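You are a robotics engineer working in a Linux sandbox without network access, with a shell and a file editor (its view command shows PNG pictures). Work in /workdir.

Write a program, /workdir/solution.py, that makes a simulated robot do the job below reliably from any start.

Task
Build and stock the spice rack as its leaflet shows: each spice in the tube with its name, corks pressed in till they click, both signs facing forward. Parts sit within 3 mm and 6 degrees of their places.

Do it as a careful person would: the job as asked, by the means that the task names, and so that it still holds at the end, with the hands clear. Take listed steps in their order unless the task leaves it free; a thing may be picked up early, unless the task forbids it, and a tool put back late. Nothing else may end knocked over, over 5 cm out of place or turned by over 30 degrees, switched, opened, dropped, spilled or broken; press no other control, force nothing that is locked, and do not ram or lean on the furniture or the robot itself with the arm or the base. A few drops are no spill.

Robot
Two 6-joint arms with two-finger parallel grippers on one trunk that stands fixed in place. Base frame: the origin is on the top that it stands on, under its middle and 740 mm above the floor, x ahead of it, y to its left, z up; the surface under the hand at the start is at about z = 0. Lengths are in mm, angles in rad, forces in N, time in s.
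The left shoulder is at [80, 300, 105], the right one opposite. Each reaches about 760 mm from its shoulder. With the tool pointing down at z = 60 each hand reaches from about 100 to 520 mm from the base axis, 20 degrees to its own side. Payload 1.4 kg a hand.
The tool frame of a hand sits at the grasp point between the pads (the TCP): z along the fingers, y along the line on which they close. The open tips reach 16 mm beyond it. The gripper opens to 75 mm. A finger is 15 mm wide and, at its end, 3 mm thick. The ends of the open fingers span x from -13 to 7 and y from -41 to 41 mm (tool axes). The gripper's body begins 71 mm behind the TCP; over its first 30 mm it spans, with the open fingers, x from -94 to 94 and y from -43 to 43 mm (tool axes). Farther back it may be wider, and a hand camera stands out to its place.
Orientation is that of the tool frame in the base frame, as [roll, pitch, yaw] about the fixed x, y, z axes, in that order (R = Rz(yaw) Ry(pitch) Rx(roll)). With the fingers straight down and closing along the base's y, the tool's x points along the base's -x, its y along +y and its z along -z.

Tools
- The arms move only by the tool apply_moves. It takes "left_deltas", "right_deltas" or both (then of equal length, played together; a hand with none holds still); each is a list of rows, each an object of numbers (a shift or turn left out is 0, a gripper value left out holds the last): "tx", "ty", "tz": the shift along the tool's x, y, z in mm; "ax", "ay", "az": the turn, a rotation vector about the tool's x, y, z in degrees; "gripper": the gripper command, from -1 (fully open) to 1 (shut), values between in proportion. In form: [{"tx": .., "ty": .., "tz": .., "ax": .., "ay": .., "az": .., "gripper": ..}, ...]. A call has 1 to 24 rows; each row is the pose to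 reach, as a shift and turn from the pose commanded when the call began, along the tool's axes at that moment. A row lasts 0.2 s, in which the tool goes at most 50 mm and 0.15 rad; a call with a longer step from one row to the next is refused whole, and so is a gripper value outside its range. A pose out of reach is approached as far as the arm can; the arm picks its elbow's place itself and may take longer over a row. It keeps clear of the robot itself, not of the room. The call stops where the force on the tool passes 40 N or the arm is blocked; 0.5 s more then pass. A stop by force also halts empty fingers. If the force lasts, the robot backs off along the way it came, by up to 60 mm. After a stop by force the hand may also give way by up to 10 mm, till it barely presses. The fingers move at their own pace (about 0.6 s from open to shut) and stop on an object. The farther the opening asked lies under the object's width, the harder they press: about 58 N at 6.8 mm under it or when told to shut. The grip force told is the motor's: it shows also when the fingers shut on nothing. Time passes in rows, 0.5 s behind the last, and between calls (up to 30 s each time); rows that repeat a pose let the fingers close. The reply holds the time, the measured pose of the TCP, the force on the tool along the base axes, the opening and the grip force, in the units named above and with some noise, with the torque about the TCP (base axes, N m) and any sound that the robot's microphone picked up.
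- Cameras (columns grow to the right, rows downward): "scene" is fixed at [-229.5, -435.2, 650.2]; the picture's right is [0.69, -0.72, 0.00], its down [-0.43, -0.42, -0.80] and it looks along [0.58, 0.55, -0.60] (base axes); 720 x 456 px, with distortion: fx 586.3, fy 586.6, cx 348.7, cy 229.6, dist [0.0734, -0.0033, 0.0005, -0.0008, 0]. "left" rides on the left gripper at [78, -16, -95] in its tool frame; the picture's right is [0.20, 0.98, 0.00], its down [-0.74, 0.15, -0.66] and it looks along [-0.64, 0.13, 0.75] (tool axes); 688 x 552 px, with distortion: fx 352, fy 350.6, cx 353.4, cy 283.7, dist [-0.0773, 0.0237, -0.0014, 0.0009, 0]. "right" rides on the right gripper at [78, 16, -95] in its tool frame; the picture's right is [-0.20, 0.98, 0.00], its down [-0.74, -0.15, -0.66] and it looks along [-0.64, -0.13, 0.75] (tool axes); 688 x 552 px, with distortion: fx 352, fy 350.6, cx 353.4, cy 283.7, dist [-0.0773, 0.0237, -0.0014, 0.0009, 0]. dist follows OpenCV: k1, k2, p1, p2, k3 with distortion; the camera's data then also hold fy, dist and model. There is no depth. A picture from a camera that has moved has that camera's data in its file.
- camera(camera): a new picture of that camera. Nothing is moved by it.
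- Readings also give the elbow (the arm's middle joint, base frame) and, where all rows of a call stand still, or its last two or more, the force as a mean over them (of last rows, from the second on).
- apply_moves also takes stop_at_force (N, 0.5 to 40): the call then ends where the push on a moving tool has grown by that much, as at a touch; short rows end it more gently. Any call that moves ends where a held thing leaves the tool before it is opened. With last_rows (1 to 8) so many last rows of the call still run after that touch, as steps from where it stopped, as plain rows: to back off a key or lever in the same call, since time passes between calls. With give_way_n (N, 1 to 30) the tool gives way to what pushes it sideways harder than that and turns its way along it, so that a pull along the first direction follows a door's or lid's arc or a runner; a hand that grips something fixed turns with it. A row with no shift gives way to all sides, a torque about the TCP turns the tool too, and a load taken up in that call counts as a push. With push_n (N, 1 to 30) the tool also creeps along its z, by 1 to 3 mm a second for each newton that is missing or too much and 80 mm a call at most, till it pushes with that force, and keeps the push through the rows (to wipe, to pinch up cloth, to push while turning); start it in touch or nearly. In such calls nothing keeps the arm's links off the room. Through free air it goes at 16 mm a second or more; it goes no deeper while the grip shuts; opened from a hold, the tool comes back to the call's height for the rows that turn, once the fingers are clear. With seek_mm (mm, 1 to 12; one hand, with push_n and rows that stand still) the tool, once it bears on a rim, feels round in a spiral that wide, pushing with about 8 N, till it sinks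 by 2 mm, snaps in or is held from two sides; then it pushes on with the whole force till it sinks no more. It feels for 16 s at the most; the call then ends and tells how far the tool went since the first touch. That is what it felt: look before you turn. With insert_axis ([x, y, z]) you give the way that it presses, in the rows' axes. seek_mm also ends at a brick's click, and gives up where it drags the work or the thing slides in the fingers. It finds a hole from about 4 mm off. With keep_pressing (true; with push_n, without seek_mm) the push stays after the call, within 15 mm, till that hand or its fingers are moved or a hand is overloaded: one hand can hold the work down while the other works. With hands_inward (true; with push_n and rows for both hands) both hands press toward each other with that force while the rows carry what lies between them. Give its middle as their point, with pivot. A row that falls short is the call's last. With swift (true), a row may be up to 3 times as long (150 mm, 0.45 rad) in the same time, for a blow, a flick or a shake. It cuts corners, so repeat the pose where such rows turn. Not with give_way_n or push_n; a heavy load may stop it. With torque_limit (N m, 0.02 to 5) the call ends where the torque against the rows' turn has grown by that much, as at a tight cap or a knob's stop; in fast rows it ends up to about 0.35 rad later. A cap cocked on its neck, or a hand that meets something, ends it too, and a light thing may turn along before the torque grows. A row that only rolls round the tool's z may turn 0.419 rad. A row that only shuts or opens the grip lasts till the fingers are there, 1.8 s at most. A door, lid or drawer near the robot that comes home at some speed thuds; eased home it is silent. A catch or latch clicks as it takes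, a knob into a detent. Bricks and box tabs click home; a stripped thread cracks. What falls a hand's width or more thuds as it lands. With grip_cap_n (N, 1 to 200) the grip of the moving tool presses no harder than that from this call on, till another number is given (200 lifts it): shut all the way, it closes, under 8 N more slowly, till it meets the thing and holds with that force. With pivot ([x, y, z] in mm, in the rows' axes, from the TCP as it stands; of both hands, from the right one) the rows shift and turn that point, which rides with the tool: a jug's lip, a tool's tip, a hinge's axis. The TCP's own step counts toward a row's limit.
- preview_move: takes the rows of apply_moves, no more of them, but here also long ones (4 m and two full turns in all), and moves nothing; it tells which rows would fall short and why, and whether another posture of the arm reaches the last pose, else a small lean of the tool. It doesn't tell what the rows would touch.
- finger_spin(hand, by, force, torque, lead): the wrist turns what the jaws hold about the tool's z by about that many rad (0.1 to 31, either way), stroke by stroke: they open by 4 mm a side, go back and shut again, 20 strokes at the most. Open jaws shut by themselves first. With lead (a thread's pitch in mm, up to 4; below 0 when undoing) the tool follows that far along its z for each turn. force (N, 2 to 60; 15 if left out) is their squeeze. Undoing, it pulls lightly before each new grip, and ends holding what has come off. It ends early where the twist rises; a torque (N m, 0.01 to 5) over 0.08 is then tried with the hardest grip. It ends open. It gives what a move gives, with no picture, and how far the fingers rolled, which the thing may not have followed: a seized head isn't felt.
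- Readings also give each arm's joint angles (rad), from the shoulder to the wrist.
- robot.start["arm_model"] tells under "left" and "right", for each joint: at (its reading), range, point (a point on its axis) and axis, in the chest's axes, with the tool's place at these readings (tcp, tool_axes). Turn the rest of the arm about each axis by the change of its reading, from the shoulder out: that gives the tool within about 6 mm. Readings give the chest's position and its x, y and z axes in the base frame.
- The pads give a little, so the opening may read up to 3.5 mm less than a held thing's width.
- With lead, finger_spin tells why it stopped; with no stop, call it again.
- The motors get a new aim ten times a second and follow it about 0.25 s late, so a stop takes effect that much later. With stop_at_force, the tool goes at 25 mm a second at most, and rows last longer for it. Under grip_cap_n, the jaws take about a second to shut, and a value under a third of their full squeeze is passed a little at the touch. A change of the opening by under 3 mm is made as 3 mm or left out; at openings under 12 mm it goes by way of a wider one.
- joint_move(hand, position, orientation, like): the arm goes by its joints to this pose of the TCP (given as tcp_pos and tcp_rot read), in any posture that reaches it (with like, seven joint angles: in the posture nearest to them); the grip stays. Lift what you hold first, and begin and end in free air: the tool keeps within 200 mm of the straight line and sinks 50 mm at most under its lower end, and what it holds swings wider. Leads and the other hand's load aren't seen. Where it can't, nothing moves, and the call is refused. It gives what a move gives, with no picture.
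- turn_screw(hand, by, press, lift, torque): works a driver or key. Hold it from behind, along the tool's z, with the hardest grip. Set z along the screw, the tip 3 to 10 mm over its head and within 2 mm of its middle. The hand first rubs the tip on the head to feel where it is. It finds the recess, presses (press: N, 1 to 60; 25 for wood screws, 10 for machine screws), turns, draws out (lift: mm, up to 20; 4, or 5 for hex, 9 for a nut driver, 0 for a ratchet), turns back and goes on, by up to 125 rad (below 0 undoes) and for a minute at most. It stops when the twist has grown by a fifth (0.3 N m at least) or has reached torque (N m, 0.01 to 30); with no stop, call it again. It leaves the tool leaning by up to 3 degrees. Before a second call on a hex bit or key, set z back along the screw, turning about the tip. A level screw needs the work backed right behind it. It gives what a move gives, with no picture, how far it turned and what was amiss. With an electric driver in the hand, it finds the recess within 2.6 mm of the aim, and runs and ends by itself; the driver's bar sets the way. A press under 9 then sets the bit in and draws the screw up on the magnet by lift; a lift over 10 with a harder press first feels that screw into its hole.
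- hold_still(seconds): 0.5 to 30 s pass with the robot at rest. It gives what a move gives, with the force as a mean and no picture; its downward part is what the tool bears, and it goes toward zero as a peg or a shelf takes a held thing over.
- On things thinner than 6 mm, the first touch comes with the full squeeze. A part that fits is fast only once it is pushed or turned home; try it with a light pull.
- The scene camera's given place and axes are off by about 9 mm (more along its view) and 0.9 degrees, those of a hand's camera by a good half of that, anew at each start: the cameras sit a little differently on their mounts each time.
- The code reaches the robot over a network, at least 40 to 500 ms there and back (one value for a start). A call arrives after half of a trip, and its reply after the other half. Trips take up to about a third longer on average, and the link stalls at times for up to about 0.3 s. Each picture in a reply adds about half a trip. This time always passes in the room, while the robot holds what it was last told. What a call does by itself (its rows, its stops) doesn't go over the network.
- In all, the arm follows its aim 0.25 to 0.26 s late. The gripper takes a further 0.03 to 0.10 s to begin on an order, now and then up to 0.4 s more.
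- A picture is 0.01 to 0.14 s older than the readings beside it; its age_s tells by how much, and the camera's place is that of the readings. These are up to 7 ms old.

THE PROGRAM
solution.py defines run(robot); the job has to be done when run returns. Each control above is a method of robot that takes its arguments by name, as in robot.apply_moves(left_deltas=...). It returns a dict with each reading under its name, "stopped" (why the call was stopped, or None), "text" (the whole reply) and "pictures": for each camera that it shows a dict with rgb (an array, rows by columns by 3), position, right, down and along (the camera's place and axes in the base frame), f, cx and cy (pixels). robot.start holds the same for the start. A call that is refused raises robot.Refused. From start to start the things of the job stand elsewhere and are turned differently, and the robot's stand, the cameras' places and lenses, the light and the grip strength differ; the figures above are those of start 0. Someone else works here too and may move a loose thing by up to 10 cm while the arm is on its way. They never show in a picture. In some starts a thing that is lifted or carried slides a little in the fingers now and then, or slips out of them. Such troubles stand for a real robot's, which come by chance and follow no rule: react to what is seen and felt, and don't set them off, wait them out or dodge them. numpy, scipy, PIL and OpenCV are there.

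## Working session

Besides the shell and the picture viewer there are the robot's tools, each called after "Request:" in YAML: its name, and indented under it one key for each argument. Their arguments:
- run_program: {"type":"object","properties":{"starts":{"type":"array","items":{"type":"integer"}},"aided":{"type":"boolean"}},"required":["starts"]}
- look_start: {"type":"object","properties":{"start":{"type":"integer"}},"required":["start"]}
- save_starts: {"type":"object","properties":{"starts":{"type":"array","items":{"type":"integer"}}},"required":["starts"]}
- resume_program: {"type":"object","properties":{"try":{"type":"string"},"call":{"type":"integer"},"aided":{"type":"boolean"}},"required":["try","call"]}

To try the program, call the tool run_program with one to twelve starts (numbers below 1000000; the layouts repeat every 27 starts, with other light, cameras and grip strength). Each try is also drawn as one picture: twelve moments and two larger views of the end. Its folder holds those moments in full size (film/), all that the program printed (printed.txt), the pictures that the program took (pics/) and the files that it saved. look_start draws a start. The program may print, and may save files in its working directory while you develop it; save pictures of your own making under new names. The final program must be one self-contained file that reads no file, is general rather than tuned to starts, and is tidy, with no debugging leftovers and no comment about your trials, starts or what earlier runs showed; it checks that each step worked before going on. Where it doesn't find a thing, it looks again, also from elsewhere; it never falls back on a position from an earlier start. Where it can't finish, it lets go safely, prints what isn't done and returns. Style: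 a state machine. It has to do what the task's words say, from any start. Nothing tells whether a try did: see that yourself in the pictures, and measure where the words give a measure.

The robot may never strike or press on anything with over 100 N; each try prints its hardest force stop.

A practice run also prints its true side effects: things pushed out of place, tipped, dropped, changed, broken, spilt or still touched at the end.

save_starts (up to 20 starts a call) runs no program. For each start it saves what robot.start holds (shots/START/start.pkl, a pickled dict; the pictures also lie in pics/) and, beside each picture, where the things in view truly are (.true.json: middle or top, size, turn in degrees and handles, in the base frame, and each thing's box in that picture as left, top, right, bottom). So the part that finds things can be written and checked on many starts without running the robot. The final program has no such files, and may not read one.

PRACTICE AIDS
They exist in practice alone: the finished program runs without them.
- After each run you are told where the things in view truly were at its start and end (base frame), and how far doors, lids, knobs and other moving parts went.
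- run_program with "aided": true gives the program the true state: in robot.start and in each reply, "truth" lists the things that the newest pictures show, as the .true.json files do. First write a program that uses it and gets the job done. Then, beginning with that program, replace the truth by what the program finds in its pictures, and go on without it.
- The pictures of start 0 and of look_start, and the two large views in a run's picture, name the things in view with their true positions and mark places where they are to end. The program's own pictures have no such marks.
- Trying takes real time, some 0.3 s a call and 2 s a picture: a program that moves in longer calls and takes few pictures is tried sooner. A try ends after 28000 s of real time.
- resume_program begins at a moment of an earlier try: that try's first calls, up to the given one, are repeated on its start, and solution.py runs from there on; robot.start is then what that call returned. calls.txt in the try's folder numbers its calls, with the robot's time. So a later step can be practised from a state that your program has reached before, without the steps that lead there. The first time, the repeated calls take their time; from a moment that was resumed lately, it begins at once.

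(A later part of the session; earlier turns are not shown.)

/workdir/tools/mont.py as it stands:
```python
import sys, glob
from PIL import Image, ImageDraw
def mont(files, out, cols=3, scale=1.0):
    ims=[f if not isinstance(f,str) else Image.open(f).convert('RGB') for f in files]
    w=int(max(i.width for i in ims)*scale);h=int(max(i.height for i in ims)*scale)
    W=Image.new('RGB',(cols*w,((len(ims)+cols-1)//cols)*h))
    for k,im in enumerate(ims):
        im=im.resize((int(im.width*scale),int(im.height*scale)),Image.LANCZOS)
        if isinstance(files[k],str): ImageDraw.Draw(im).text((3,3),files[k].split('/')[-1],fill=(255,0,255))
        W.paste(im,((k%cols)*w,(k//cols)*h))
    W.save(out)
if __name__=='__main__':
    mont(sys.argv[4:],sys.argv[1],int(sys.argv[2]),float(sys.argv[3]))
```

```bash
cd /workdir && head -12 runs/040_start216/trace.txt | cut -c1-400; cat tools/dev.py; ls runs/040_start216 runs/040_start216/pd | head -30; cat src/wrap.py
```

```text
WAKE #0 t0 r0 
SURVEY #20 t28 r25 
   sightings top rail 73@189,114,0(-33,-61)
   sightings header sign 75@417,-133,5(-8,-26)
   sightings left upright 67@339,-115,7(-39,-82) 60@347,-170,7(-39,-81)
   sightings price sign 75@277,-152,5(-21,-74)
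   sightings cinnamon 80@437,243,4(-51,-86) 70@257,241,3(-6,-66) 67@347,242,4(-27,-55)
   sightings red tube 77@436,303,5(4,27) 74@371,362,0(-89,-115) 73@125,221,0(6,-38)
   sightings cork of the red tube 62@219,-3,0(-28,-67)
SEARCH #72 t143 r436 cork of the blue tube
   sightings cork of the blue tube 
SEARCH #86 t203 r487 cork of the blue tube
import sys,pickle,glob,time,warnings,os
sys.path.insert(0,'/workdir/tools')
from lib_all import *
import lib_all
from PIL import Image
from mont import mont
np.set_printoptions(precision=2,suppress=True,linewidth=170)
def load(run): return pickle.load(open(f'/workdir/runs/{run}/log.pkl','rb'))
def tcp(r,h): return pose(Rotation.from_euler('xyz',r[h+'_tcp_rot']).as_matrix(), r[h+'_tcp_pos'])
def shots(run):
    out=[];last=None
    for tag,r in load(run):
        if 'left_tcp_pos' in r: last=r
        for c,p in r['pictures'].items(): out.append((c,p,last,r))
    return out
def truth(run):
    d={}
    for tag,r in load(run):
        for t in r.get('truth',[]) or []: d[(t['name'],tuple(t['centre']))]=t
    return list(d.values())
RUNS=sorted((r.split('/')[-1] for r in glob.glob('/workdir/runs/006_*')),key=lambda r:int(r.split('start')[1]))
def calibrated(run,verbose=False):
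    S=shots(run);cal={}
    f=f'/workdir/runs/{run}/cal.pkl'
    if os.path.exists(f) and not verbose:
        cal,b,Ts=pickle.load(open(f,'rb'))
        b.pictures=[Picture(s[1],cal[s[0]],s[2][s[0]+'_finger_gap']) for s in S[9:] if s[0]!='scene']
        for p,T in zip(b.pictures,Ts): p.T=T
        return cal,b
    for h in SIDE:
        M=[untwist(inv(tcp(s[2],h))@told_pose(s[1])) for s in S if s[0]==h];cal[h]=Calibration(h,twist(np.mean(M,0)))
        t=time.time();sup=fit_mount(cal[h],[Picture(s[1],cal[h],s[2][h+'_finger_gap']) for s in S[3:9] if s[0]==h])
        if verbose>1: print(run,h,'%.2f %.1fs'%(sup,time.time()-t),untwist(inv(cal[h].told_mount)@cal[h].mount)*[1,1,1,57.3,57.3,57.3])
    P=[Picture(s[1],cal[s[0]],s[2][s[0]+'_finger_gap']) for s in S[9:] if s[0]!='scene']
    t=time.time();b=Bundle(P);t1=time.time();b.solve((30,20,10,6,3,2,1,.7));b.mark_table();b.solve((3,1.5,.7))
    from types import SimpleNamespace as NS
    flats=[]
    for name,shape in (('rack base',BASE),('top rail',RAIL)):
        T=true_pose([t for t in things(run) if t['name']==name][0]);sp=np.array([5,5,3,.5*DEG,.5*DEG,1*DEG])
        V=[view_of(p,shape,T,sp) for p in P];V=[v for v in V if len(v[1])>100];x=search_edges(V,6,(8,4,4),200)*sp
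        flats.append(NS(shape=shape,T=slid(T,x[[0,1,5]])))
    b.solve((3,3,2,2,1.5,1,1,.7,.7,.7),flats)
    if verbose:
        pts=b.points[b.sure()];tb=pts[(abs(pts[:,2])<7)&(pts[:,1]>330)]
        print('  %.1f+%.1fs'%(t1-t,time.time()-t1),len(b.points),len(pts),'inl %.2f'%(b.miss<1).mean(),'min/pic',np.sort(np.bincount(b.seen_in,b.miss<1))[:3],'nudge %.2f'%b.x[30:].std(),'table',len(tb),np.percentile(tb[:,2],[25,50,75]) if len(tb) else 0)
        for k in (0,1): print('    ',(b.x[15*k:15*k+15]*ARM_SPREAD*([57.3]*6+[1]*6+[57.3]*3)).round(1))
    b.pictures=None;pickle.dump((cal,b,[p.T for p in P]),open(f,'wb'));b.pictures=P
    return cal,b
LAY=pickle.load(open('/workdir/view/layouts.pkl','rb'))
def things(run):
    d={}
    for t in LAY[int(run.split('start')[1])%27]+truth(run):
        if 'size' in t: d[(t['name'],tuple(t['centre']))]=t
    return list(d.values())
def virtual(p,c,size,n=400):
    z=unit(c-p.T[:3,3]);x=unit(np.cross(z,Z));y=np.cross(z,x)
    g=np.linspace(-size,size,n);P=c+g[None,:,None]*x+g[:,None,None]*y
    uv=p.project(P).astype(np.float32);im=cv2.remap(p.rgb,uv[...,0],uv[...,1],cv2.INTER_CUBIC)
    def to(Q):
        d=Q-p.T[:3,3];d=d/(d@z)[...,None]*norm(c-p.T[:3,3]);return np.stack([d@x,d@y],-1)/size*(n-1)/2+(n-1)/2
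    return im,to
def true_pose(t):
    return pose(rot_z(t['yaw']*DEG),[t['centre'][0],t['centre'][1],t['foot_top_z'][0]])
def view_of(p,shape,T,spread):
    e=shape.outline(apply(inv(T),p.T[:3,3]));e=e[p.shows(p.project(apply(T,e[:,:3])))]
    C=inv(p.T)@T
    return p,e,lambda x:C@twist(x*spread)
def draw(im,uv,col=(0,255,0),k=1):
    for u,v in uv: cv2.circle(im,(int(round(((u+.5)*k-.5)*16)),int(round(((v+.5)*k-.5)*16))),12,col,-1,cv2.LINE_AA,4)
def ang(r,h='left'):
    q=np.array(r[h+'_joint angles']);sg=-SIDE[h];return np.array([sg*q[0],q[1],q[3],q[4],sg*(q[5]-math.pi/2),sg*q[6]])
def rectify(p,F,ext,res):
    xs=np.arange(ext[0],ext[1],res);ys=np.arange(ext[3],ext[2],-res);P=apply(F,np.stack([*np.meshgrid(xs,ys),np.zeros((len(ys),len(xs)))],-1))
    uv=p.project(P).astype(np.float32);im=cv2.remap(p.rgb,uv[...,0],uv[...,1],cv2.INTER_CUBIC).astype(np.float32);im[~p.shows(uv)]=np.nan;return im
def ruled(im,ext,res,step=10):
    im=np.nan_to_num(im).astype(np.uint8).copy()
    for x in np.arange(np.ceil(ext[0]/step)*step,ext[1],step):
        u=int(round((x-ext[0])/res));cv2.putText(im,'%d'%x,(u-8,12),0,0.35,(0,0,255))
        for y in np.arange(np.ceil(ext[2]/step)*step,ext[3],step):
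            v=int(round((ext[3]-y)/res));cv2.circle(im,(u,v),1,(0,255,255),-1)
            if x<ext[0]+step: cv2.putText(im,'%d'%y,(2,v+3),0,0.35,(0,0,255))
    return Image.fromarray(im)
warnings.simplefilter('ignore')
from types import SimpleNamespace as NS
NAMES={'rack base':'rack base','rack upright':'upright','top rail':'rail','red-labelled tube':'red tube','blue-labelled tube':'blue tube','green-labelled tube':'green tube','long cinnamon bark':'cinnamon','vanilla pod bundle':'vanilla','lemongrass stalk':'lemongrass','cork stopper':'cork','header sign':'header sign','price sign':'price sign'}
def is_named(p,t): return t['name'] in NAMES and (p.name.startswith('cork') if t['name']=='cork stopper' else p.name.endswith(NAMES[t['name']]) and not p.name.startswith('cork'))
def world_from_truth(th):
    parts=kit()
    for t in th:
        for p in parts:
            if p.T is None and is_named(p,t): p.T=true_pose(t);break
    P={p.name:p for p in parts};st=[]
    st.append(Thing('card stand',CARD_STAND,P['header sign'].T@pose(None,(0,-69,-5))))
    for n,y in (('vanilla',0),('cinnamon',-90)):
        if P[n].T is not None: st.append(Thing('filling stand',FILLING_STAND,P[n].T@pose(None,(-30,y,-5))));break
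    return parts[0],parts[1:],st
class FakeRobot:
    def __init__(self,s): self.start=pickle.load(open(f'/workdir/shots/{s}/start.pkl','rb'))
def leaflets_for(s):
    run=f'006_start{s}'
    if run in RUNS:
        cal,b=calibrated(run);base,parts,st=world_from_truth(things(run));return find_leaflets(b.points[b.sure()],[t for t in [base]+parts+st if t.T is not None])
    base=[t for t in LAY[s] if t['name']=='rack base'][0]
    R=np.c_[-Y,[.866,0,-.5],[.5,0,.866]]
    return [Thing('leaflet',Shape([box(1400,12,0,330,0,5)],[]),pose(R,[max(base['centre'][0]+95,480),100,0]))]
def layout(s):
    rb=FakeRobot(s);arms=[Arm(rb,h) for h in SIDE];base,parts,st=world_from_truth(things(f'006_start{s}') if f'006_start{s}' in RUNS else LAY[s])
    if base.T[1,0]>0: base.T=base.T@pose(rot_z(math.pi))
    return arms,base,parts,list(fixtures())+st+leaflets_for(s)+[base]
def unpack(o):
    return {**o,'pictures':{c:{**p,'rgb':cv2.imdecode(p['rgb'],1)} for c,p in o.get('pictures',{}).items()}}
SURV={int(r.split('start')[1])%27:r.split('/')[-1] for r in glob.glob('/workdir/runs/006_*')+glob.glob('/workdir/runs/011_*')+glob.glob('/workdir/runs/012_*')}
def raw_survey(s):
    """arms with mounts, survey pictures (uncalibrated), truth"""
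    run=SURV[s];arms={h:Arm(FakeRobot(s),h) for h in SIDE};tr=list(LAY[s])
    if run[:3]=='006':
        S=[(x[0],x[1],x[2]) for x in shots(run)[3:] if x[0]!='scene'];tr+=truth(run)
    else:
        S=[];last=None
        for n,k,o in load(run)[1]:
            if 'left_tcp_pos' in o: last=o
            if n=='camera': S.append((k['camera'],unpack(o)['pictures'][k['camera']],last));tr+=o.get('truth',[])
    for h,a in arms.items():
        F=[x for x in S if x[0]==h][:3]
        a.calibration=Calibration(h,twist(np.mean([untwist(inv(tcp(x[2],h))@told_pose(x[1])) for x in F],0)))
        a.sup=fit_mount(a.calibration,[Picture(x[1],a.calibration,x[2][h+'_finger_gap']) for x in F])
    P=[Picture(x[1],arms[x[0]].calibration,x[2][x[0]+'_finger_gap']) for x in S[6:]]
    return list(arms.values()),P,list({(t['name'],tuple(t['centre'])):t for t in tr if 'size' in t}.values())
def slim(P):
    for p in P: p.clear=None
def fat(P):
    for p in P: p.__dict__.pop('smooth',None)
def surveyed(s):
    arms,P,B,tr,pts=pickle.load(open(f'/workdir/view/sv{s}.pkl','rb'));fat(P)
    N=Bench()
    for a,b in zip(N.parts+N.stands,B): a.T=b
    N.scenery+=find_leaflets(pts,N.things())
    return arms,P,N,tr
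def off(p,tr,T=None):
    T=p.T if T is None else T
    c=[true_pose(t) for t in tr if is_named(p,t)]
    if T is None or not c: return np.full(3,np.nan)
    return min((T[:3,3]-x[:3,3] for x in c),key=norm)
def layout2(s):
    arms,P,B,tr=surveyed(s);f=f'/workdir/view/cl{s}.pkl'
    for a in arms: a.barred=[];a.shunned=[];a.calibration=Calibration(a.hand,np.eye(4))
    base,parts,st=world_from_truth(tr)
    for p,q in zip(B.parts,[base]+parts):
        if p.step in (4,6): p.T=q.T
    if not os.path.exists(f):
        B.map_clutter(Overview(P,TABLE_LOW,TABLE_HIGH));pickle.dump(B.clutter,open(f,'wb'))
    B.clutter=pickle.load(open(f,'rb'))
    return arms,P,B,tr
def why(arm,T,way,gap,things):
    qs=[arm.calibration.angles(P) for P in (T,shifted(T,way))]
    if any(q is None for q in qs): return 'reach'
    r=np.min([np.minimum(q-JOINT_LOW,JOINT_HIGH-q) for q in qs],0)/DEG
    if r.min()<1.5: return 'j%d:%d'%(r.argmin()+1,r.min())
    if min(q[2] for q in qs)<.48: return 'stretch'
    Ps=[Posture(arm,q,gap) for q in np.linspace(*qs,4)]
    if min(p.berth for p in Ps)<-4: return 'berth'
    c=min((min(p.clearance([t]) for p in Ps),t.name[:6]) for t in things);return '%s:%.0f'%c[::-1]
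def diag(arm,part,site):
    for g in part.kind.grips:
        for T in site.poses:
            G=T@g.tool;w=why(arm,G,site.rise*Z,g.width,site.things)
            if w[0]!='j' and w!='reach': print(' ',g.tool[:3,3].round(),g.tool[:3,2].round(1),g.tool[:3,1].round(),'%.1f'%g.cost,w,[(e.round()[[0,2]].tolist(),why(arm,G,G[:3,:3]@e,g.width+12,site.things)) for e in g.exits])
def run_state(run,n=None):
    fs=sorted(glob.glob(f'/workdir/runs/{run}/pd/*.state'),key=lambda f:int(f.split('/')[-1][:-6]))
    f=fs[0] if n is None else [f for f in fs if int(f.split('/')[-1][:-6])<=n][-1]
    A,T,S=pickle.load(open(f,'rb'));arms=[Arm(FakeRobot(0),h) for h in SIDE];B=Bench()
    for a,(c,q,aim,bias) in zip(arms,A): a.calibration.__dict__.update(c|({'footing':pose(None,c['shift'])} if 'shift' in c else {}));a.q,a.aim,a.bias=q,aim,bias
    for t,(x,f,l) in zip(B.parts+B.stands,T): t.T,t.fitted,t.last_place=x,f,l
    B.scenery+=[Thing('leaflet',Shape([Solid(c,h,False)]),x) for c,h,x in S]
    return arms,B
def run_pic(run,n,arms):
    d=pickle.load(open(f'/workdir/runs/{run}/pd/%03d.pkl'%n,'rb'));h,gap=pickle.load(open(f'/workdir/runs/{run}/pd/%03d.gap'%n,'rb'))
    ns=sorted(int(f.split('/')[-1][:-4]) for f in glob.glob(f'/workdir/runs/{run}/pd/*.pkl'))
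    fs=sorted((f for f in glob.glob(f'/workdir/runs/{run}/pics/*.png') if '/000_' not in f),key=lambda f:int(f.split('/')[-1].split('_')[0]))
    d['rgb']=np.array(Image.open(fs[ns.index(n)]).convert('RGB'));assert h in fs[ns.index(n)].split('/')[-1]
    p=Picture(d,[a for a in arms if a.hand==h][0].calibration,gap);p.truth=d['truth'] or [];return p
def trace(run):
    """[(state, part name, call of picture)]"""
    out=[];st=None
    for l in open(f'/workdir/runs/{run}/trace.txt'):
        w=l.split()
        if l[0].isupper() and len(w)>3 and w[1][0]=='#': st=(w[0],' '.join(itertools.takewhile(lambda x:x.isalpha(),w[4:])))
        elif w[:1]==['pic']: out.append((*st,int(w[1])))
    return out
def run_survey(run):
    """arms with mounts and the uncalibrated survey pictures of a dev run"""
    D=f'/workdir/runs/{run}';ns=sorted(int(f.split('/')[-1][:-4]) for f in glob.glob(D+'/pd/*.pkl'))
    fs=sorted((f for f in glob.glob(D+'/pics/*.png') if '/000_' not in f),key=lambda f:int(f.split('/')[-1].split('_')[0]))
    arms={h:Arm(FakeRobot(0),h) for h in SIDE};S=[];tr=[]
    for n,f in list(zip(ns,fs)):
        d=pickle.load(open(D+'/pd/%03d.pkl'%n,'rb'));d['rgb']=np.array(Image.open(f).convert('RGB'));h='left' if 'left' in f.split('/')[-1] else 'right'
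        g=pickle.load(open(D+'/pd/%03d.gap'%n,'rb'))[1] if os.path.exists(D+'/pd/%03d.gap'%n) else None
        S.append((h,d,g));tr+=d['truth'] or []
        if sum(s[2] is not None for s in S)==24: break
    for h,a in arms.items():
        F=[s for s in S if s[0]==h and s[2] is None][-3:]
        T=polar_pose(h,25*SIDE[h],250,300,65)
        told=TOLD[h];a.calibration=Calibration(h,told)
        a.sup=fit_mount(a.calibration,[Picture(x[1],a.calibration,g) for x,g in zip(F,(75,37.5,7.5))])
    return list(arms.values()),[Picture(d,arms[h].calibration,g) for h,d,g in S if g is not None],list({(t['name'],tuple(t['centre'])):t for t in tr if 'size' in t}.values())
TOLD={a.hand:a.calibration.told_mount for a in run_state('013_start40')[0]}
runs/040_start216:
calls.txt
film
film.png
mk
pd
pics
printed.txt
solution.py
trace.txt

runs/040_start216/pd:
005.pkl
007.pkl
009.pkl
015.pkl
017.pkl
019.pkl
022.gap
022.pkl
024.gap
024.pkl
026.gap
026.pkl
028.gap
028.pkl
030.gap
030.pkl
032.gap
032.pkl


# ======================= dev wrapper =======================
import re, pickle, time, os, traceback, sys, resource
np.set_printoptions(precision=1,suppress=True,linewidth=200)
LOGF=open('trace.txt','w');TRUTH={};NC=[0];ST={'t':0,'n':0};t00=time.time()
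def L(*a): print(*[np.round(x,2) if isinstance(x,(float,np.floating)) else x for x in a],file=LOGF,flush=True)
def err(T,G): return np.r_[T[:3,3]-G[:3,3],np.degrees(turn_vector(T[:3,:3]@G[:3,:3].T))]
class Rec:
    def __init__(s,r): s.r=r; s.start=r.start; s.Refused=r.Refused
    def __getattr__(s,n):
        def f(**k):
            NC[0]+=1
            try: o=getattr(s.r,n)(**k)
            except s.Refused as e: L('   REFUSED',n,e);raise
            if 't' in o: ST['t']=o['t']
            if o.get('stopped'): L('   STOPPED',NC[0],o['stopped'])
            if o.get('heard'): L('   heard',NC[0],o['heard'],sys._getframe(3).f_locals.get('force',''))
            if 'short by' in o.get('text','') and (n!='preview_move' or 'no clear' in o['text']): L('   short',n,NC[0],re.search('.{0,60}short by.{0,60}',o['text'])[0])
            if n=='camera':
                ST['n']+=1;ST['truth']=o.get('truth')
                pickle.dump({k:v for k,v in o['pictures'][k['camera']].items() if k!='rgb'}|{'truth':o.get('truth')},open('pd/%03d.pkl'%NC[0],'wb'))
            return o
        return f
_locate=locate;_widely=locate_widely;QUIET=[False];SHOT=[0]
def locate(pictures,shape,T,spread,others,slacks=(),frame=None):
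    R,f=_locate(pictures,shape,T,spread,others,slacks,frame);f.spread=spread
    if sys._getframe(1).f_code.co_name not in('locate_widely','<genexpr>'): mark(pictures,shape,R,f,others,sys._getframe(1))
    return R,f
def locate_widely(picture,shape,T,spreads,others,frame,slacks=(6,3)):
    R,f=_widely(picture,shape,T,spreads,others,frame,slacks);mark([picture],shape,R,f,others,sys._getframe(1));return R,f
def mark(pictures,shape,R,f,others,fr):
    if QUIET[0]: return
    who=fr.f_code.co_name
    L('    %-12s sup %.2f n %3d'%(who+(':'+fr.f_locals['part'].name if who=='judge' else ''),f.support,f.count),f.x*f.spread*[1,1,1,57.3,57.3,57.3],'w%g'%f.spread[0])
    for p in pictures[-1:]:
        if not hasattr(p,'marks'): p.marks=[]
        p.marks.append(p.project(apply(R,visible_edges(p,shape,R,others)[:,:3])))
_picture=Arm.picture
def flush_marks(arm):
    p=arm.last_picture
    if p is not None and hasattr(p,'marks'):
        im=p.rgb[...,::-1].copy()
        for uv,c in zip(p.marks,itertools.cycle([(0,255,0),(255,0,255),(0,255,255),(255,255,0)])):
            for u,v in uv: cv2.circle(im,(int(u*16),int(v*16)),10,c,-1,cv2.LINE_AA,4)
        cv2.imwrite('mk/%03d.jpg'%p.call,im[::-1,::-1]);del p.marks
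def picture(arm):
    flush_marks(arm);p=_picture(arm);p.call=NC[0]
    pickle.dump((arm.hand,arm.gap),open('pd/%03d.gap'%NC[0],'wb'))
    if not QUIET[0]: L('   pic',NC[0])
    return p
Arm.picture=picture
class Abort(BaseException): pass
LIMIT=[10,1100]
def wrap_state(name):
    f=getattr(Job,name)
    def g(self):
        if ST.get('tr',0)>LIMIT[0] or NC[0]>LIMIT[1] or os.path.exists('/workdir/STOP'): raise Abort('dev limit')
        QUIET[0]=name in('survey','search','wake')
        if name not in('choose','insert','withdraw','press'): L(name.upper(),'#%d t%d r%d'%(NC[0],ST['t'],time.time()-t00),getattr(self.wanted if name=='search' else self.part,'name',''),
           *([self.part.T[:3,3]] if name=='reach' else [self.pecks] if name=='aim' else []))
        if name=='choose':
            pickle.dump(([(a.calibration.__dict__,a.q,a.aim,a.bias) for a in self.arms],[(t.T,getattr(t,'fitted',0),t.last_place) for t in self.bench.parts+self.bench.stands],[(t.shape.solids[0].centre,t.shape.solids[0].half,t.T) for t in self.bench.scenery[3:]]),open('pd/%03d.state'%NC[0],'wb'))
        try: return f(self)
        except (Trouble,self.arm.robot.Refused) as e: L('  TROUBLE',e);ST['tr']=ST.get('tr',0)+1;raise
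        except Exception as e: L('  TROUBLE BUG',traceback.format_exc());raise Abort(traceback.format_exc()[-400:])
    setattr(Job,name,g)
for s in State:
    if s is not State.DONE: wrap_state(s.name.lower())
def after(cls,name,say):
    f=getattr(cls,name)
    def g(self,*a,**k):
        r=f(self,*a,**k);say(self,r,*a,**k);return r
    setattr(cls,name,g)
def rel(j): return err(j.hold.part_pose(),j.hold.T)
after(Job,'sink',lambda j,r,h,*a:L('   sink',h,r,rel(j),np.array(j.hold.nudge)[:2]))
after(Bench,'tube_sway',lambda b,r,*a:L('   sway',r))
after(Bench,'locate_sign',lambda b,r,p,s,T:(L('   lean',sys._getframe(2).f_code.co_name[:3],round(-apply(inv(T)@r[0],85*Z)[1],1)),mark([p],s.shape,*r,b.things(s),sys._getframe(2))))
after(Job,'press',lambda j,r:L('   pressed',rel(j)))
after(Arm,'open_to',lambda a,r,g:sys._getframe(2).f_code.co_name=='balance' and L('   balanced',rel(sys._getframe(2).f_locals['self'])))
after(Arm,'shut',lambda a,r,s:L('   gap',a.gap))
after(Bench,'assign',lambda b,r,ps,ss:ps and L('   sightings',ps[0].name,' '.join('%d@%d,%d,%d(%d,%d)'%(100*s.support,*s.T[:3,3],*(100*s.tint)) for s in ss)))
after(Job,'plan',lambda j,r,p,*a,**k:L('   plan',p.name,'NONE' if not r else '|'.join('%s%d(%.1f,%.1f)'%(l.pick.arm.hand[0],math.degrees(math.acos(-l.place.tool()[2,2])),l.pick.cost,l.place.cost) for l in r),'cpu%d'%time.process_time()))
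_follow=Arm.follow
def follow(arm,way,pace=.8):
    _follow(arm,way,pace)
    e=np.degrees(arm.q-arm.aim)
    if np.abs(e).max()>1.5: L('   follow lag',e)
Arm.follow=follow
NAMES={'rack base':'rack base','rack upright':'upright','top rail':'rail','red-labelled tube':'red tube','blue-labelled tube':'blue tube','green-labelled tube':'green tube','long cinnamon bark':'cinnamon','vanilla pod bundle':'vanilla','lemongrass stalk':'lemongrass','cork stopper':'cork','header sign':'header sign','price sign':'price sign'}
def run(robot):
    for d in('pd','mk'): os.makedirs(d,exist_ok=True)
    robot=Rec(robot);job=Job(robot)
    if "HOOK" in globals():
        try: HOOK(job)
        except SystemExit: return
    try: job.run()
    except Abort as e: print('ABORT',e)
    for a in job.arms: flush_marks(a)
    L('END t%d r%d cpu%d mem%d calls%d'%(ST['t'],time.time()-t00,time.process_time(),resource.getrusage(0).ru_maxrss/1024,NC[0]))
```

```bash
cd /workdir && cat runs/040_start128/printed.txt | tail -40; grep -n "header" runs/040_start128/trace.txt | cut -c1-220 | head -20; L=$(grep -n "plan header" runs/040_start128/trace.txt | head -1 | cut -d: -f1); sed -n "$L,+90p" runs/040_start128/trace.txt | cut -c1-220
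```

```text
cork of the green tube: found
left upright: in place
right upright: in place
top rail: in place
red tube: in place
blue tube: in place
green tube: in place
cinnamon: in place
vanilla: in place
lemongrass: in place
cork of the red tube: in place
cork of the blue tube: in place
cork of the green tube: in place
price sign: in place
GRASP: the header sign has been moved
AIM: something is in the left arm's way
AIM: something is in the left arm's way
AIM: something is in the left arm's way
SET_DOWN: something is in the left arm's way
AIM: something is in the left arm's way
AIM: something is in the left arm's way
AIM: something is in the left arm's way
AIM: something is in the left arm's way
AIM: something is in the left arm's way
AIM: something is in the left arm's way
ABORT dev limit
4:   sightings header sign 77@435,69,5(-16,-42)
419:   plan header sign l30(1.9,4.2) cpu116
420:REACH #504 t1518 r1382 header sign [435.7  69.9   6.4]
425:GRASP #507 t1530 r1388 header sign
430:  TROUBLE the header sign has been moved
431:RECOVER #513 t1551 r1395 header sign
432:   plan header sign l30(1.8,4.2) cpu118
433:REACH #515 t1555 r1398 header sign [433.8  69.6   4.9]
438:GRASP #518 t1559 r1401 header sign
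446:CARRY #526 t1574 r1408 header sign
447:AIM #527 t1578 r1411 header sign 0
470:AIM #542 t1640 r1449 header sign 1
493:AIM #557 t1702 r1495 header sign 2
517:AIM #573 t1769 r1551 header sign 3
521:REPLAN #574 t1769 r1552 header sign
522:   plan header sign l29(0.0,4.1) cpu122
523:CARRY #574 t1769 r1552 header sign
524:AIM #575 t1771 r1554 header sign 0
547:AIM #590 t1832 r1608 header sign 1
571:AIM #605 t1894 r1667 header sign 2
   plan header sign l30(1.9,4.2) cpu116
REACH #504 t1518 r1382 header sign [435.7  69.9   6.4]
   pic 507
    locate_holder sup 0.70 n 203 [-1.6 -0.9 -0.8 -0.1  0.1  0. ] w2.5
   lean spo -4.9
    spot_sign    sup 0.65 n 113 [-0.2  0.   0.  -0.6 -0.1 -0.1] w1
GRASP #507 t1530 r1388 header sign
   pic 513
    locate_holder sup 0.73 n 155 [ 0.3  0.5 -1.  -0.  -0.   0. ] w2.5
   lean spo 0.4
    spot_sign    sup 0.74 n  89 [ 0.2 -0.6  0.2  1.7  0.  -0.1] w1
  TROUBLE the header sign has been moved
RECOVER #513 t1551 r1395 header sign
   plan header sign l30(1.8,4.2) cpu118
REACH #515 t1555 r1398 header sign [433.8  69.6   4.9]
   pic 518
    locate_holder sup 0.74 n 184 [ 0.8  1.1  0.5 -0.   0.   0.2] w2.5
   lean spo -0.1
    spot_sign    sup 0.76 n  90 [-0.2 -0.2  0.1  0.7  0.1 -0. ] w1
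GRASP #518 t1559 r1401 header sign
   pic 522
    locate_holder sup 0.72 n 190 [-0.5 -0.7 -0.7 -0.   0.1 -0.1] w2.5
   lean spo -0.3
    spot_sign    sup 0.80 n 122 [ 0.3 -0.2  0.   0.6  0.1 -0.1] w1
   gap 2.2
   pic 526
    look_at_grip sup 0.80 n  86 [-0.4  0.2 -0.3 -0.2  0.3  0. ] w2.5
CARRY #526 t1574 r1408 header sign
AIM #527 t1578 r1411 header sign 0
   pic 528
    look_at_grip sup 0.85 n  87 [ 0.2 -0.1 -0.3  0.3 -0.1  0.1] w2.5
    locate_holder sup 0.71 n 132 [-2.7 -2.6  0.7 -0.  -0.  -0.2] w2.5
   pic 532
    look_at_grip sup 0.89 n  87 [ 0.  -0.  -0.4  0.1 -0.2  0.1] w2.5
    locate_holder sup 0.72 n 168 [-1.8 -1.9  0.4 -0.  -0.1 -0.3] w2.5
   sink 11.0 True [ 0.1  2.  15.8  5.3  0.   0.1] [-5.  -0.6]
   sink 6.0 True [ 1.  -5.5 10.9 -0.6 -0.7 -0.1] [ 2.4 -0.6]
   pic 541
    look_at_grip sup 0.86 n  88 [ 0.1  0.1 -0.3 -0.   0.1 -0.2] w2.5
    locate_holder sup 0.76 n 122 [-2.2 -1.7  0.9 -0.  -0.  -0.4] w2.5
    gauge_sign   sup 0.50 n  65 [ 0.4 -0.   0.1  0.   0.   0.1] w1.5
    gauge_sign   sup 0.48 n  68 [ 0.1  0.2 -0.1 -0.  -0.   0.1] w1.5
    gauge_sign   sup 0.47 n  69 [-0.   0.2 -0.1 -0.  -0.   0. ] w1.5
    gauge_sign   sup 0.46 n  71 [-0.1  0.2 -0.1 -0.  -0.   0. ] w1.5
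    gauge_sign   sup 0.62 n  72 [ 1.4 -0.6  0.7  0.2 -0.  -0.1] w1.5
    gauge_sign   sup 0.77 n  75 [ 0.6 -0.1  0.4  0.   0.  -0.1] w1.5
    gauge_sign   sup 0.83 n  76 [ 0.2 -0.1  0.4 -0.  -0.   0.1] w1.5
    gauge_sign   sup 0.88 n  89 [-0.3  0.1  0.2 -0.  -0.1  0. ] w1.5
    gauge_sign   sup 0.91 n  89 [-0.7  0.2  0.1 -0.1 -0.2 -0. ] w1.5
    gauge_sign   sup 0.92 n  89 [-1.1  0.4 -0.1 -0.1 -0.3 -0. ] w1.5
   pressed [ 1.7 -7.7 14.8 -1.5 -0.5  0. ]
AIM #542 t1640 r1449 header sign 1
   pic 543
    look_at_grip sup 0.92 n  89 [-0.  -0.1 -0.3 -0.   0.1  0. ] w2.5
    locate_holder sup 0.72 n 145 [-2.4 -3.   1.3 -0.  -0.  -0.5] w2.5
   pic 547
    look_at_grip sup 0.93 n  90 [-0.  -0.1 -0.3  0.1 -0.2  0.1] w2.5
    locate_holder sup 0.72 n 167 [-2.  -2.2  0.4 -0.  -0.  -0.4] w2.5
   sink 11.0 False [-0.7  1.7 20.   5.3 -0.5  0.2] [-5.  -1.5]
   sink 6.0 False [ 0.1 -6.3 15.6 -0.5 -0.8  0. ] [ 2.4 -1.5]
   pic 556
    look_at_grip sup 0.94 n  89 [ 0.1  0.  -0.3 -0.1  0.1 -0.1] w2.5
    locate_holder sup 0.73 n 137 [-1.8 -1.8  0.9 -0.  -0.  -0.5] w2.5
    gauge_sign   sup 0.73 n  64 [-0.8  0.7 -0.5 -0.1  0.   0.1] w1.5
    gauge_sign   sup 0.72 n  65 [-1.1  0.8 -0.7 -0.2  0.   0.1] w1.5
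    gauge_sign   sup 0.42 n  65 [-0.   0.3 -0.1 -0.   0.   0.1] w1.5
    gauge_sign   sup 0.44 n  67 [ 0.2  0.1  0.  -0.   0.   0.1] w1.5
    gauge_sign   sup 0.45 n  70 [ 0.4 -0.   0.1  0.   0.   0.1] w1.5
    gauge_sign   sup 0.73 n  75 [ 1.4 -0.6  0.7  0.2  0.1 -0. ] w1.5
    gauge_sign   sup 0.79 n  75 [ 1.2 -0.4  0.7  0.1  0.1  0. ] w1.5
    gauge_sign   sup 0.88 n  89 [ 1.1 -0.3  0.8  0.1  0.1 -0.1] w1.5
    gauge_sign   sup 0.91 n  89 [ 0.7 -0.2  0.7  0.1  0.1  0. ] w1.5
    gauge_sign   sup 0.93 n  89 [ 0.3 -0.1  0.5  0.   0.  -0. ] w1.5
   pressed [-1.1 -7.9 15.5 -0.4 -0.8 -0.1]
AIM #557 t1702 r1495 header sign 2
   pic 558
    look_at_grip sup 0.93 n  89 [ 0.1 -0.  -0.3 -0.   0.1 -0.1] w2.5
    locate_holder sup 0.75 n 138 [-2.4 -1.2  0.9 -0.  -0.  -0.4] w2.5
   pic 562
    look_at_grip sup 0.93 n  89 [ 0.  -0.1 -0.2  0.   0.1  0. ] w2.5
    locate_holder sup 0.75 n 168 [-1.7 -1.5  0.4  0.  -0.  -0.3] w2.5
   sink 11.0 True [ 0.4  5.3 11.6  6.1  0.4 -0. ] [-5.   0.3]
   sink 6.0 True [ 0.3  1.3  5.3  0.7  0.2 -0.1] [2.4 0.3]
   sink -2 False [ 1.5 -1.2  4.   0.  -0.3  0.1] [2.4 0.3]
   pic 572
    look_at_grip sup 0.92 n  76 [ 0.1  0.  -0.4 -0.   0.  -0. ] w2.5
    locate_holder sup 0.78 n 127 [-2.2 -2.3  0.3 -0.  -0.  -0.4] w2.5
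    gauge_sign   sup 0.46 n  73 [-0.2  0.2 -0.1 -0.1 -0.  -0. ] w1.5
    gauge_sign   sup 0.73 n  73 [ 1.4 -0.6  0.7  0.1  0.1 -0. ] w1.5
    gauge_sign   sup 0.82 n  73 [ 1.3 -0.5  0.8  0.1  0.1  0. ] w1.5
    gauge_sign   sup 0.88 n  75 [ 0.9 -0.4  0.8  0.   0.1  0. ] w1.5
```

```bash
cd /workdir && L=$(grep -n "AIM #573" runs/040_start128/trace.txt | head -1 | cut -d: -f1); sed -n "$((L-8)),\$p" runs/040_start128/trace.txt | grep -v gauge_sign | cut -c1-200 | head -220
```

```text
   pressed [ 1.   0.3  8.6 -0.3  0.1  0.3]
AIM #573 t1769 r1551 header sign 3
   pic 574
    look_at_grip sup 0.96 n  89 [ 0.  -0.  -0.1 -0.   0.1  0. ] w2.5
    locate_holder sup 0.79 n 141 [-2.8 -3.4  0.9 -0.  -0.  -0.5] w2.5
REPLAN #574 t1769 r1552 header sign
   plan header sign l29(0.0,4.1) cpu122
CARRY #574 t1769 r1552 header sign
AIM #575 t1771 r1554 header sign 0
   pic 576
    look_at_grip sup 0.96 n  89 [ 0.  -0.  -0.1 -0.   0.1 -0. ] w2.5
    locate_holder sup 0.80 n 139 [ 0.4  0.6  0.3 -0.  -0.  -0. ] w2.5
   pic 580
    look_at_grip sup 0.94 n  89 [ 0.   0.  -0.   0.1  0.  -0. ] w2.5
    locate_holder sup 0.78 n 143 [ 0.3  0.5  0.4 -0.  -0.  -0.1] w2.5
   sink 11.0 False [ 0.9  4.5 18.7  5.8 -0.4  0.2] [-5.  -0.6]
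   sink 6.0 False [ 0.9 -0.7 14.   0.3 -0.8  0.2] [ 2.4 -0.6]
   pic 589
    look_at_grip sup 0.94 n  87 [-1.3 -0.4  0.4 -0.1  0.  -0.1] w2.5
    locate_holder sup 0.77 n 140 [ 0.9  0.9  0.8 -0.  -0.  -0.1] w2.5
   pressed [ 0.3 -0.1 13.2  0.2 -0.8  0.2]
AIM #590 t1832 r1608 header sign 1
   pic 591
    look_at_grip sup 0.96 n  87 [-0.1  0.   0.2  0.1  0.   0. ] w2.5
    locate_holder sup 0.79 n 139 [ 0.2  0.4  0.9 -0.  -0.  -0.2] w2.5
   pic 595
    look_at_grip sup 0.94 n  87 [-0.1 -0.   0.2  0.1 -0.1  0. ] w2.5
    locate_holder sup 0.77 n 147 [-0.   0.7  0.6 -0.  -0.  -0.1] w2.5
   sink 11.0 False [ 1.   4.9 17.1  5.9 -0.3 -0.1] [-5.  -1.5]
   sink 6.0 False [ 0.9 -0.2 12.3  0.2 -0.9  0. ] [ 2.4 -1.5]
   pic 604
    look_at_grip sup 0.95 n  88 [-0.   0.   0.2 -0.  -0.   0. ] w2.5
    locate_holder sup 0.77 n 140 [ 0.1  0.7  0.9 -0.   0.  -0.1] w2.5
   pressed [ 0.3 -0.2 12.   0.1 -0.9  0.2]
   follow lag [ 0.3 -0.3  0.4 -2.1  0.1  0.1]
AIM #605 t1894 r1667 header sign 2
   pic 606
    look_at_grip sup 0.95 n  88 [-0.   0.   0.1  0.  -0.   0. ] w2.5
    locate_holder sup 0.78 n 137 [-0.3 -0.4  0.7 -0.   0.  -0.1] w2.5
   pic 610
    look_at_grip sup 0.96 n  88 [-0.   0.   0.1 -0.  -0.  -0. ] w2.5
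    locate_holder sup 0.78 n 148 [-0.1  0.3  0.7 -0.  -0.  -0.2] w2.5
   sink 11.0 True [ 0.5  4.  15.8  6.   0.  -0. ] [-5.   0.3]
   sink 6.0 False [ 1.1 -0.3 11.3  0.4 -0.7  0. ] [2.4 0.3]
   pic 619
    look_at_grip sup 0.95 n  75 [-0.   0.   0.1  0.  -0.1 -0. ] w2.5
    locate_holder sup 0.77 n 141 [-0.2  0.6  1.1 -0.  -0.  -0.1] w2.5
   pressed [ 0.5 -0.2 11.8  0.5 -0.5 -0. ]
   follow lag [ 0.2 -0.4  0.2 -2.  -0.2  0.1]
AIM #620 t1956 r1716 header sign 3
   pic 621
    look_at_grip sup 0.96 n  87 [-0.1  0.   0.1 -0.  -0.   0. ] w2.5
    locate_holder sup 0.77 n 138 [-0.2 -0.2  1.1 -0.   0.  -0.2] w2.5
   pic 625
    look_at_grip sup 0.95 n  88 [-0.   0.   0.1  0.1  0.1  0. ] w2.5
    locate_holder sup 0.78 n 148 [-0.5  0.3  0.4 -0.  -0.  -0.1] w2.5
   sink 11.0 False [ 0.7  4.8 16.2  6.  -0.4  0.1] [-5.  -2.4]
   sink 6.0 False [ 1.4 -0.2 11.5  0.5 -1.1 -0.1] [ 2.4 -2.4]
   pic 634
    look_at_grip sup 0.95 n  75 [-0.   0.   0.1 -0.  -0.1 -0. ] w2.5
    locate_holder sup 0.80 n 142 [-0.2  0.5  1.  -0.   0.  -0.2] w2.5
   pressed [ 0.7  0.  11.9  0.4 -1.1 -0.2]
   follow lag [ 0.2 -0.3  0.3 -2.5 -0.1 -0.1]
AIM #635 t2017 r1772 header sign 4
   pic 636
    look_at_grip sup 0.95 n  88 [ 0.   0.   0.1 -0.   0.1 -0. ] w2.5
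    locate_holder sup 0.79 n 139 [-0.5 -0.2  0.9 -0.   0.  -0.2] w2.5
   pic 638
    look_at_grip sup 0.96 n  87 [-0.1  0.   0.1 -0.  -0.  -0. ] w2.5
    locate_holder sup 0.81 n 145 [-0.8  0.6  0.3 -0.  -0.  -0. ] w2.5
   sink 11.0 True [ 1.1  4.8 16.   6.   0.  -0.1] [-5.   1.2]
   sink 6.0 False [ 1.9 -0.5 11.5  0.3 -0.6  0. ] [2.4 1.2]
   pic 647
    look_at_grip sup 0.95 n  75 [-0.   0.   0.1 -0.  -0.1 -0. ] w2.5
    locate_holder sup 0.76 n 140 [-0.2  0.5  1.  -0.   0.  -0.1] w2.5
   pressed [ 0.5 -0.4 10.6  0.3 -0.5  0. ]
   follow lag [ 0.2 -0.3  0.4 -1.7 -0.1  0.1]
AIM #648 t2068 r1817 header sign 5
   pic 649
    look_at_grip sup 0.96 n  88 [ 0. -0.  0. -0.  0.  0.] w2.5
    locate_holder sup 0.77 n 137 [-0.6 -0.5  0.6 -0.  -0.  -0.1] w2.5
   pic 653
    look_at_grip sup 0.96 n  88 [-0.  -0.   0.   0.1 -0.   0. ] w2.5
    locate_holder sup 0.80 n 144 [-1.   0.2  0.6 -0.  -0.  -0.1] w2.5
   sink 11.0 True [ 1.2  2.3 14.9  5.9 -0.1 -0. ] [-2.5 -0.6]
   sink 6.0 True [ 1.9 -0.1 10.3  0.3 -0.8  0.1] [ 2.4 -0.6]
   pic 662
    look_at_grip sup 0.96 n  75 [ 0.   0.   0.  -0.  -0.1 -0. ] w2.5
    locate_holder sup 0.79 n 141 [-0.3  0.6  1.1 -0.  -0.  -0.2] w2.5
   pressed [ 0.4 -0.3 10.4  0.2 -0.6  0.1]
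   follow lag [ 0.2 -0.3  0.2 -1.9 -0.   0. ]
AIM #663 t2130 r1871 header sign 6
   pic 664
    look_at_grip sup 0.95 n  87 [-0.   0.   0.1 -0.   0.   0. ] w2.5
    locate_holder sup 0.77 n 140 [-0.6 -0.6  0.8 -0.   0.  -0.2] w2.5
   pic 668
    look_at_grip sup 0.95 n  88 [-0.   0.   0.1  0.  -0.   0. ] w2.5
    locate_holder sup 0.75 n 157 [-0.7  0.2  0.5 -0.  -0.  -0.2] w2.5
   sink 11.0 True [ 0.7  7.6 15.8  6.  -0.1 -0. ] [-7.5 -0.6]
   sink 6.0 True [ 1.2 -0.3 10.6  0.3 -0.5  0. ] [ 2.4 -0.6]
   pic 677
    look_at_grip sup 0.96 n  75 [-0.   0.   0.  -0.1 -0.1 -0. ] w2.5
    locate_holder sup 0.82 n 138 [-0.6  0.1  1.2 -0.  -0.  -0.2] w2.5
   pressed [ 0.5 -0.4 10.5  0.3 -0.2  0. ]
   follow lag [ 0.1  0.   0.1 -1.8 -0.1 -0.1]
AIM #678 t2192 r1936 header sign 7
   pic 679
    look_at_grip sup 0.96 n  88 [-0.  -0.   0.   0.   0.1  0. ] w2.5
    locate_holder sup 0.76 n 138 [-0.7 -0.3  0.7 -0.  -0.  -0.2] w2.5
  TROUBLE something is in the left arm's way
RECOVER #682 t2208 r1953 header sign
   gap 2.2
REPLAN #686 t2213 r1957 header sign
   plan header sign l29(0.0,4.4) cpu128
CARRY #686 t2213 r1957 header sign
AIM #687 t2214 r1958 header sign 0
   pic 688
    look_at_grip sup 0.97 n  88 [ 0.   0.   0.1 -0.2  0.  -0.1] w2.5
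    locate_holder sup 0.79 n 141 [ 0.1  0.7  0.5 -0.   0.  -0.2] w2.5
   pic 692
    look_at_grip sup 0.96 n  88 [-0.  0.  0.  0.  0. -0.] w2.5
    locate_holder sup 0.80 n 146 [ 0.1  0.2  0.4 -0.  -0.  -0.2] w2.5
   sink 11.0 True [ 0.7  4.6 15.4  5.9 -0.1  0.1] [-5.  -0.6]
   sink 6.0 True [ 0.9 -0.  10.3  0.5 -0.7  0.1] [ 2.4 -0.6]
   pic 701
    look_at_grip sup 0.95 n  75 [ 0.  0.  0.  0. -0. -0.] w2.5
    locate_holder sup 0.76 n 140 [-0.1  0.4  0.9 -0.   0.  -0.3] w2.5
   pressed [ 0.2 -0.1 10.5  0.7 -0.6  0.2]
AIM #702 t2276 r2015 header sign 1
   pic 703
    look_at_grip sup 0.96 n  87 [-0. -0.  0.  0. -0.  0.] w2.5
    locate_holder sup 0.77 n 137 [-0.4  0.2  0.8 -0.   0.  -0.2] w2.5
   pic 707
    look_at_grip sup 0.96 n  88 [-0.   0.   0.1  0.1  0.   0. ] w2.5
    locate_holder sup 0.80 n 149 [-0.6  0.2  0.5 -0.  -0.  -0.1] w2.5
   sink 11.0 True [ 0.7  4.  14.5  5.9 -0.4  0. ] [-5.  -1.5]
   sink 6.0 True [ 1.  -0.1 10.   0.6 -0.8  0.1] [ 2.4 -1.5]
   pic 716
    look_at_grip sup 0.95 n  75 [ 0.   0.  -0.  -0.1 -0.   0. ] w2.5
    locate_holder sup 0.75 n 141 [-0.6 -0.2  0.7 -0.   0.  -0.2] w2.5
   pressed [ 0.4 -0.5 10.5  0.6 -0.7  0.2]
   follow lag [ 0.1  0.1 -0.1 -1.8 -0.2  0.1]
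AIM #717 t2338 r2080 header sign 2
   pic 718
    look_at_grip sup 0.96 n  88 [-0.  -0.  -0.   0.1 -0.   0. ] w2.5
    locate_holder sup 0.79 n 141 [-0.8 -0.7  0.7 -0.   0.  -0.3] w2.5
   pic 722
    look_at_grip sup 0.96 n  88 [-0. -0.  0.  0. -0. -0.] w2.5
    locate_holder sup 0.81 n 146 [-1.  -0.3  0.2 -0.   0.  -0.2] w2.5
   sink 11.0 True [ 1.1  5.2 15.   6.1 -0.1  0. ] [-5.   0.3]
   sink 6.0 True [ 1.5  0.1 10.1  0.7 -0.6  0.1] [2.4 0.3]
   pic 728
    look_at_grip sup 0.96 n  75 [-0.  -0.  -0.  -0.1 -0.   0. ] w2.5
    locate_holder sup 0.79 n 143 [-0.6 -0.3  1.1 -0.   0.  -0.3] w2.5
   pressed [ 0.4 -0.4 10.5  0.6 -0.8  0.1]
   follow lag [ 0.2 -0.   0.1 -1.7 -0.2  0.3]
AIM #729 t2384 r2127 header sign 3
   pic 730
    look_at_grip sup 0.95 n  87 [ 0.   0.   0.   0.1  0.  -0. ] w2.5
    locate_holder sup 0.72 n 138 [-0.8 -0.6  0.8 -0.   0.  -0.2] w2.5
   pic 734
    look_at_grip sup 0.96 n  88 [-0.  -0.   0.1  0.1  0.   0. ] w2.5
    locate_holder sup 0.75 n 153 [-0.9 -0.   0.7 -0.  -0.  -0.2] w2.5
   sink 11.0 True [ 0.6  4.8 14.5  6.  -0.6  0.1] [-5.  -2.4]
   sink 6.0 True [ 1.2 -0.8 10.1  0.5 -0.9 -0.1] [ 2.4 -2.4]
   pic 743
    look_at_grip sup 0.95 n  75 [-0.   0.   0.  -0.1 -0.1 -0. ] w2.5
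    locate_holder sup 0.81 n 127 [-0.5  0.1  0.9 -0.   0.  -0.2] w2.5
   pressed [ 0.4 -0.4 10.5  0.6 -1.2  0.1]
   follow lag [-0.1 -0.   0.  -2.3 -0.1  0.2]
AIM #744 t2446 r2198 header sign 4
   pic 745
    look_at_grip sup 0.95 n  87 [-0.  0.  0.  0.  0. -0.] w2.5
    locate_holder sup 0.73 n 140 [-1.2 -1.1  0.8 -0.   0.  -0.3] w2.5
   pic 749
    look_at_grip sup 0.96 n  87 [ 0.   0.   0.   0.  -0.  -0.1] w2.5
    locate_holder sup 0.81 n 147 [-1.3 -0.2  0.3 -0.  -0.  -0.1] w2.5
   sink 11.0 True [ 1.4  5.5 14.9  6.  -0.1  0.1] [-5.   1.2]
   sink 6.0 True [ 2.  -0.6 10.1  0.3 -0.8  0.1] [2.4 1.2]
   pic 756
    look_at_grip sup 0.96 n  75 [-0.  0.  0. -0. -0.  0.] w2.5
    locate_holder sup 0.77 n 140 [-0.7 -0.   0.8 -0.   0.  -0.2] w2.5
   pressed [ 0.4 -0.4 10.4  0.4 -1.1  0.1]
   follow lag [ 0.2 -0.1  0.1 -1.7 -0.1  0.2]
AIM #757 t2497 r2250 header sign 5
   pic 758
    look_at_grip sup 0.96 n  87 [-0. -0.  0. -0.  0.  0.] w2.5
    locate_holder sup 0.75 n 137 [-1.  -1.   0.8 -0.  -0.  -0.3] w2.5
   pic 762
    look_at_grip sup 0.96 n  87 [-0.   0.   0.   0.1 -0.  -0.1] w2.5
    locate_holder sup 0.77 n 143 [-1.1 -0.4  0.6 -0.   0.  -0.3] w2.5
   sink 11.0 True [ 1.   2.8 14.9  6.1 -0.1  0.1] [-2.5 -0.6]
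   sink 6.0 True [ 1.2 -0.2 10.1  0.6 -0.7  0.1] [ 2.4 -0.6]
   pic 771
    look_at_grip sup 0.96 n  75 [-0.   0.   0.  -0.1 -0.   0.1] w2.5
    locate_holder sup 0.74 n 142 [-1.  -0.7  0.8 -0.   0.  -0.3] w2.5
   pressed [ 0.5 -0.5 10.5  0.9 -1.  -0. ]
   follow lag [ 0.  -0.5  0.4 -2.2 -0.5 -0. ]
AIM #772 t2559 r2318 header sign 6
   pic 773
    look_at_grip sup 0.96 n  87 [-0.  -0.   0.1  0.1 -0.  -0. ] w2.5
    locate_holder sup 0.79 n 138 [-0.9 -1.3  0.6 -0.   0.  -0.3] w2.5
   pic 777
    look_at_grip sup 0.96 n  87 [ 0.   0.   0.1  0.   0.  -0. ] w2.5
    locate_holder sup 0.76 n 156 [-1.  -0.2  0.4 -0.   0.  -0.2] w2.5
   sink 11.0 True [ 0.5  7.6 14.7  6.  -0.2  0.1] [-7.5 -0.6]
   sink 6.0 True [ 1.4  0.2  9.9  0.7 -0.7  0.1] [ 2.4 -0.6]
   pic 786
    look_at_grip sup 0.96 n  75 [-0.   0.  -0.1 -0.1 -0.   0. ] w2.5
    locate_holder sup 0.78 n 141 [-0.7  0.3  0.9 -0.   0.  -0.2] w2.5
   pressed [ 0.3 -0.5 10.4  0.5 -0.6  0.1]
   follow lag [-0.  -0.1  0.1 -1.9 -0.2  0.1]
AIM #787 t2621 r2381 header sign 7
   pic 788
    look_at_grip sup 0.97 n  87 [ 0. -0.  0.  0.  0. -0.] w2.5
    locate_holder sup 0.76 n 145 [-1.1 -0.9  0.9 -0.   0.  -0.3] w2.5
   pic 792
    look_at_grip sup 0.95 n  88 [-0.  -0.   0.1  0.1 -0.   0. ] w2.5
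    locate_holder sup 0.74 n 152 [-1.3 -0.9  0.3 -0.   0.  -0.3] w2.5
  TROUBLE something is in the left arm's way
```

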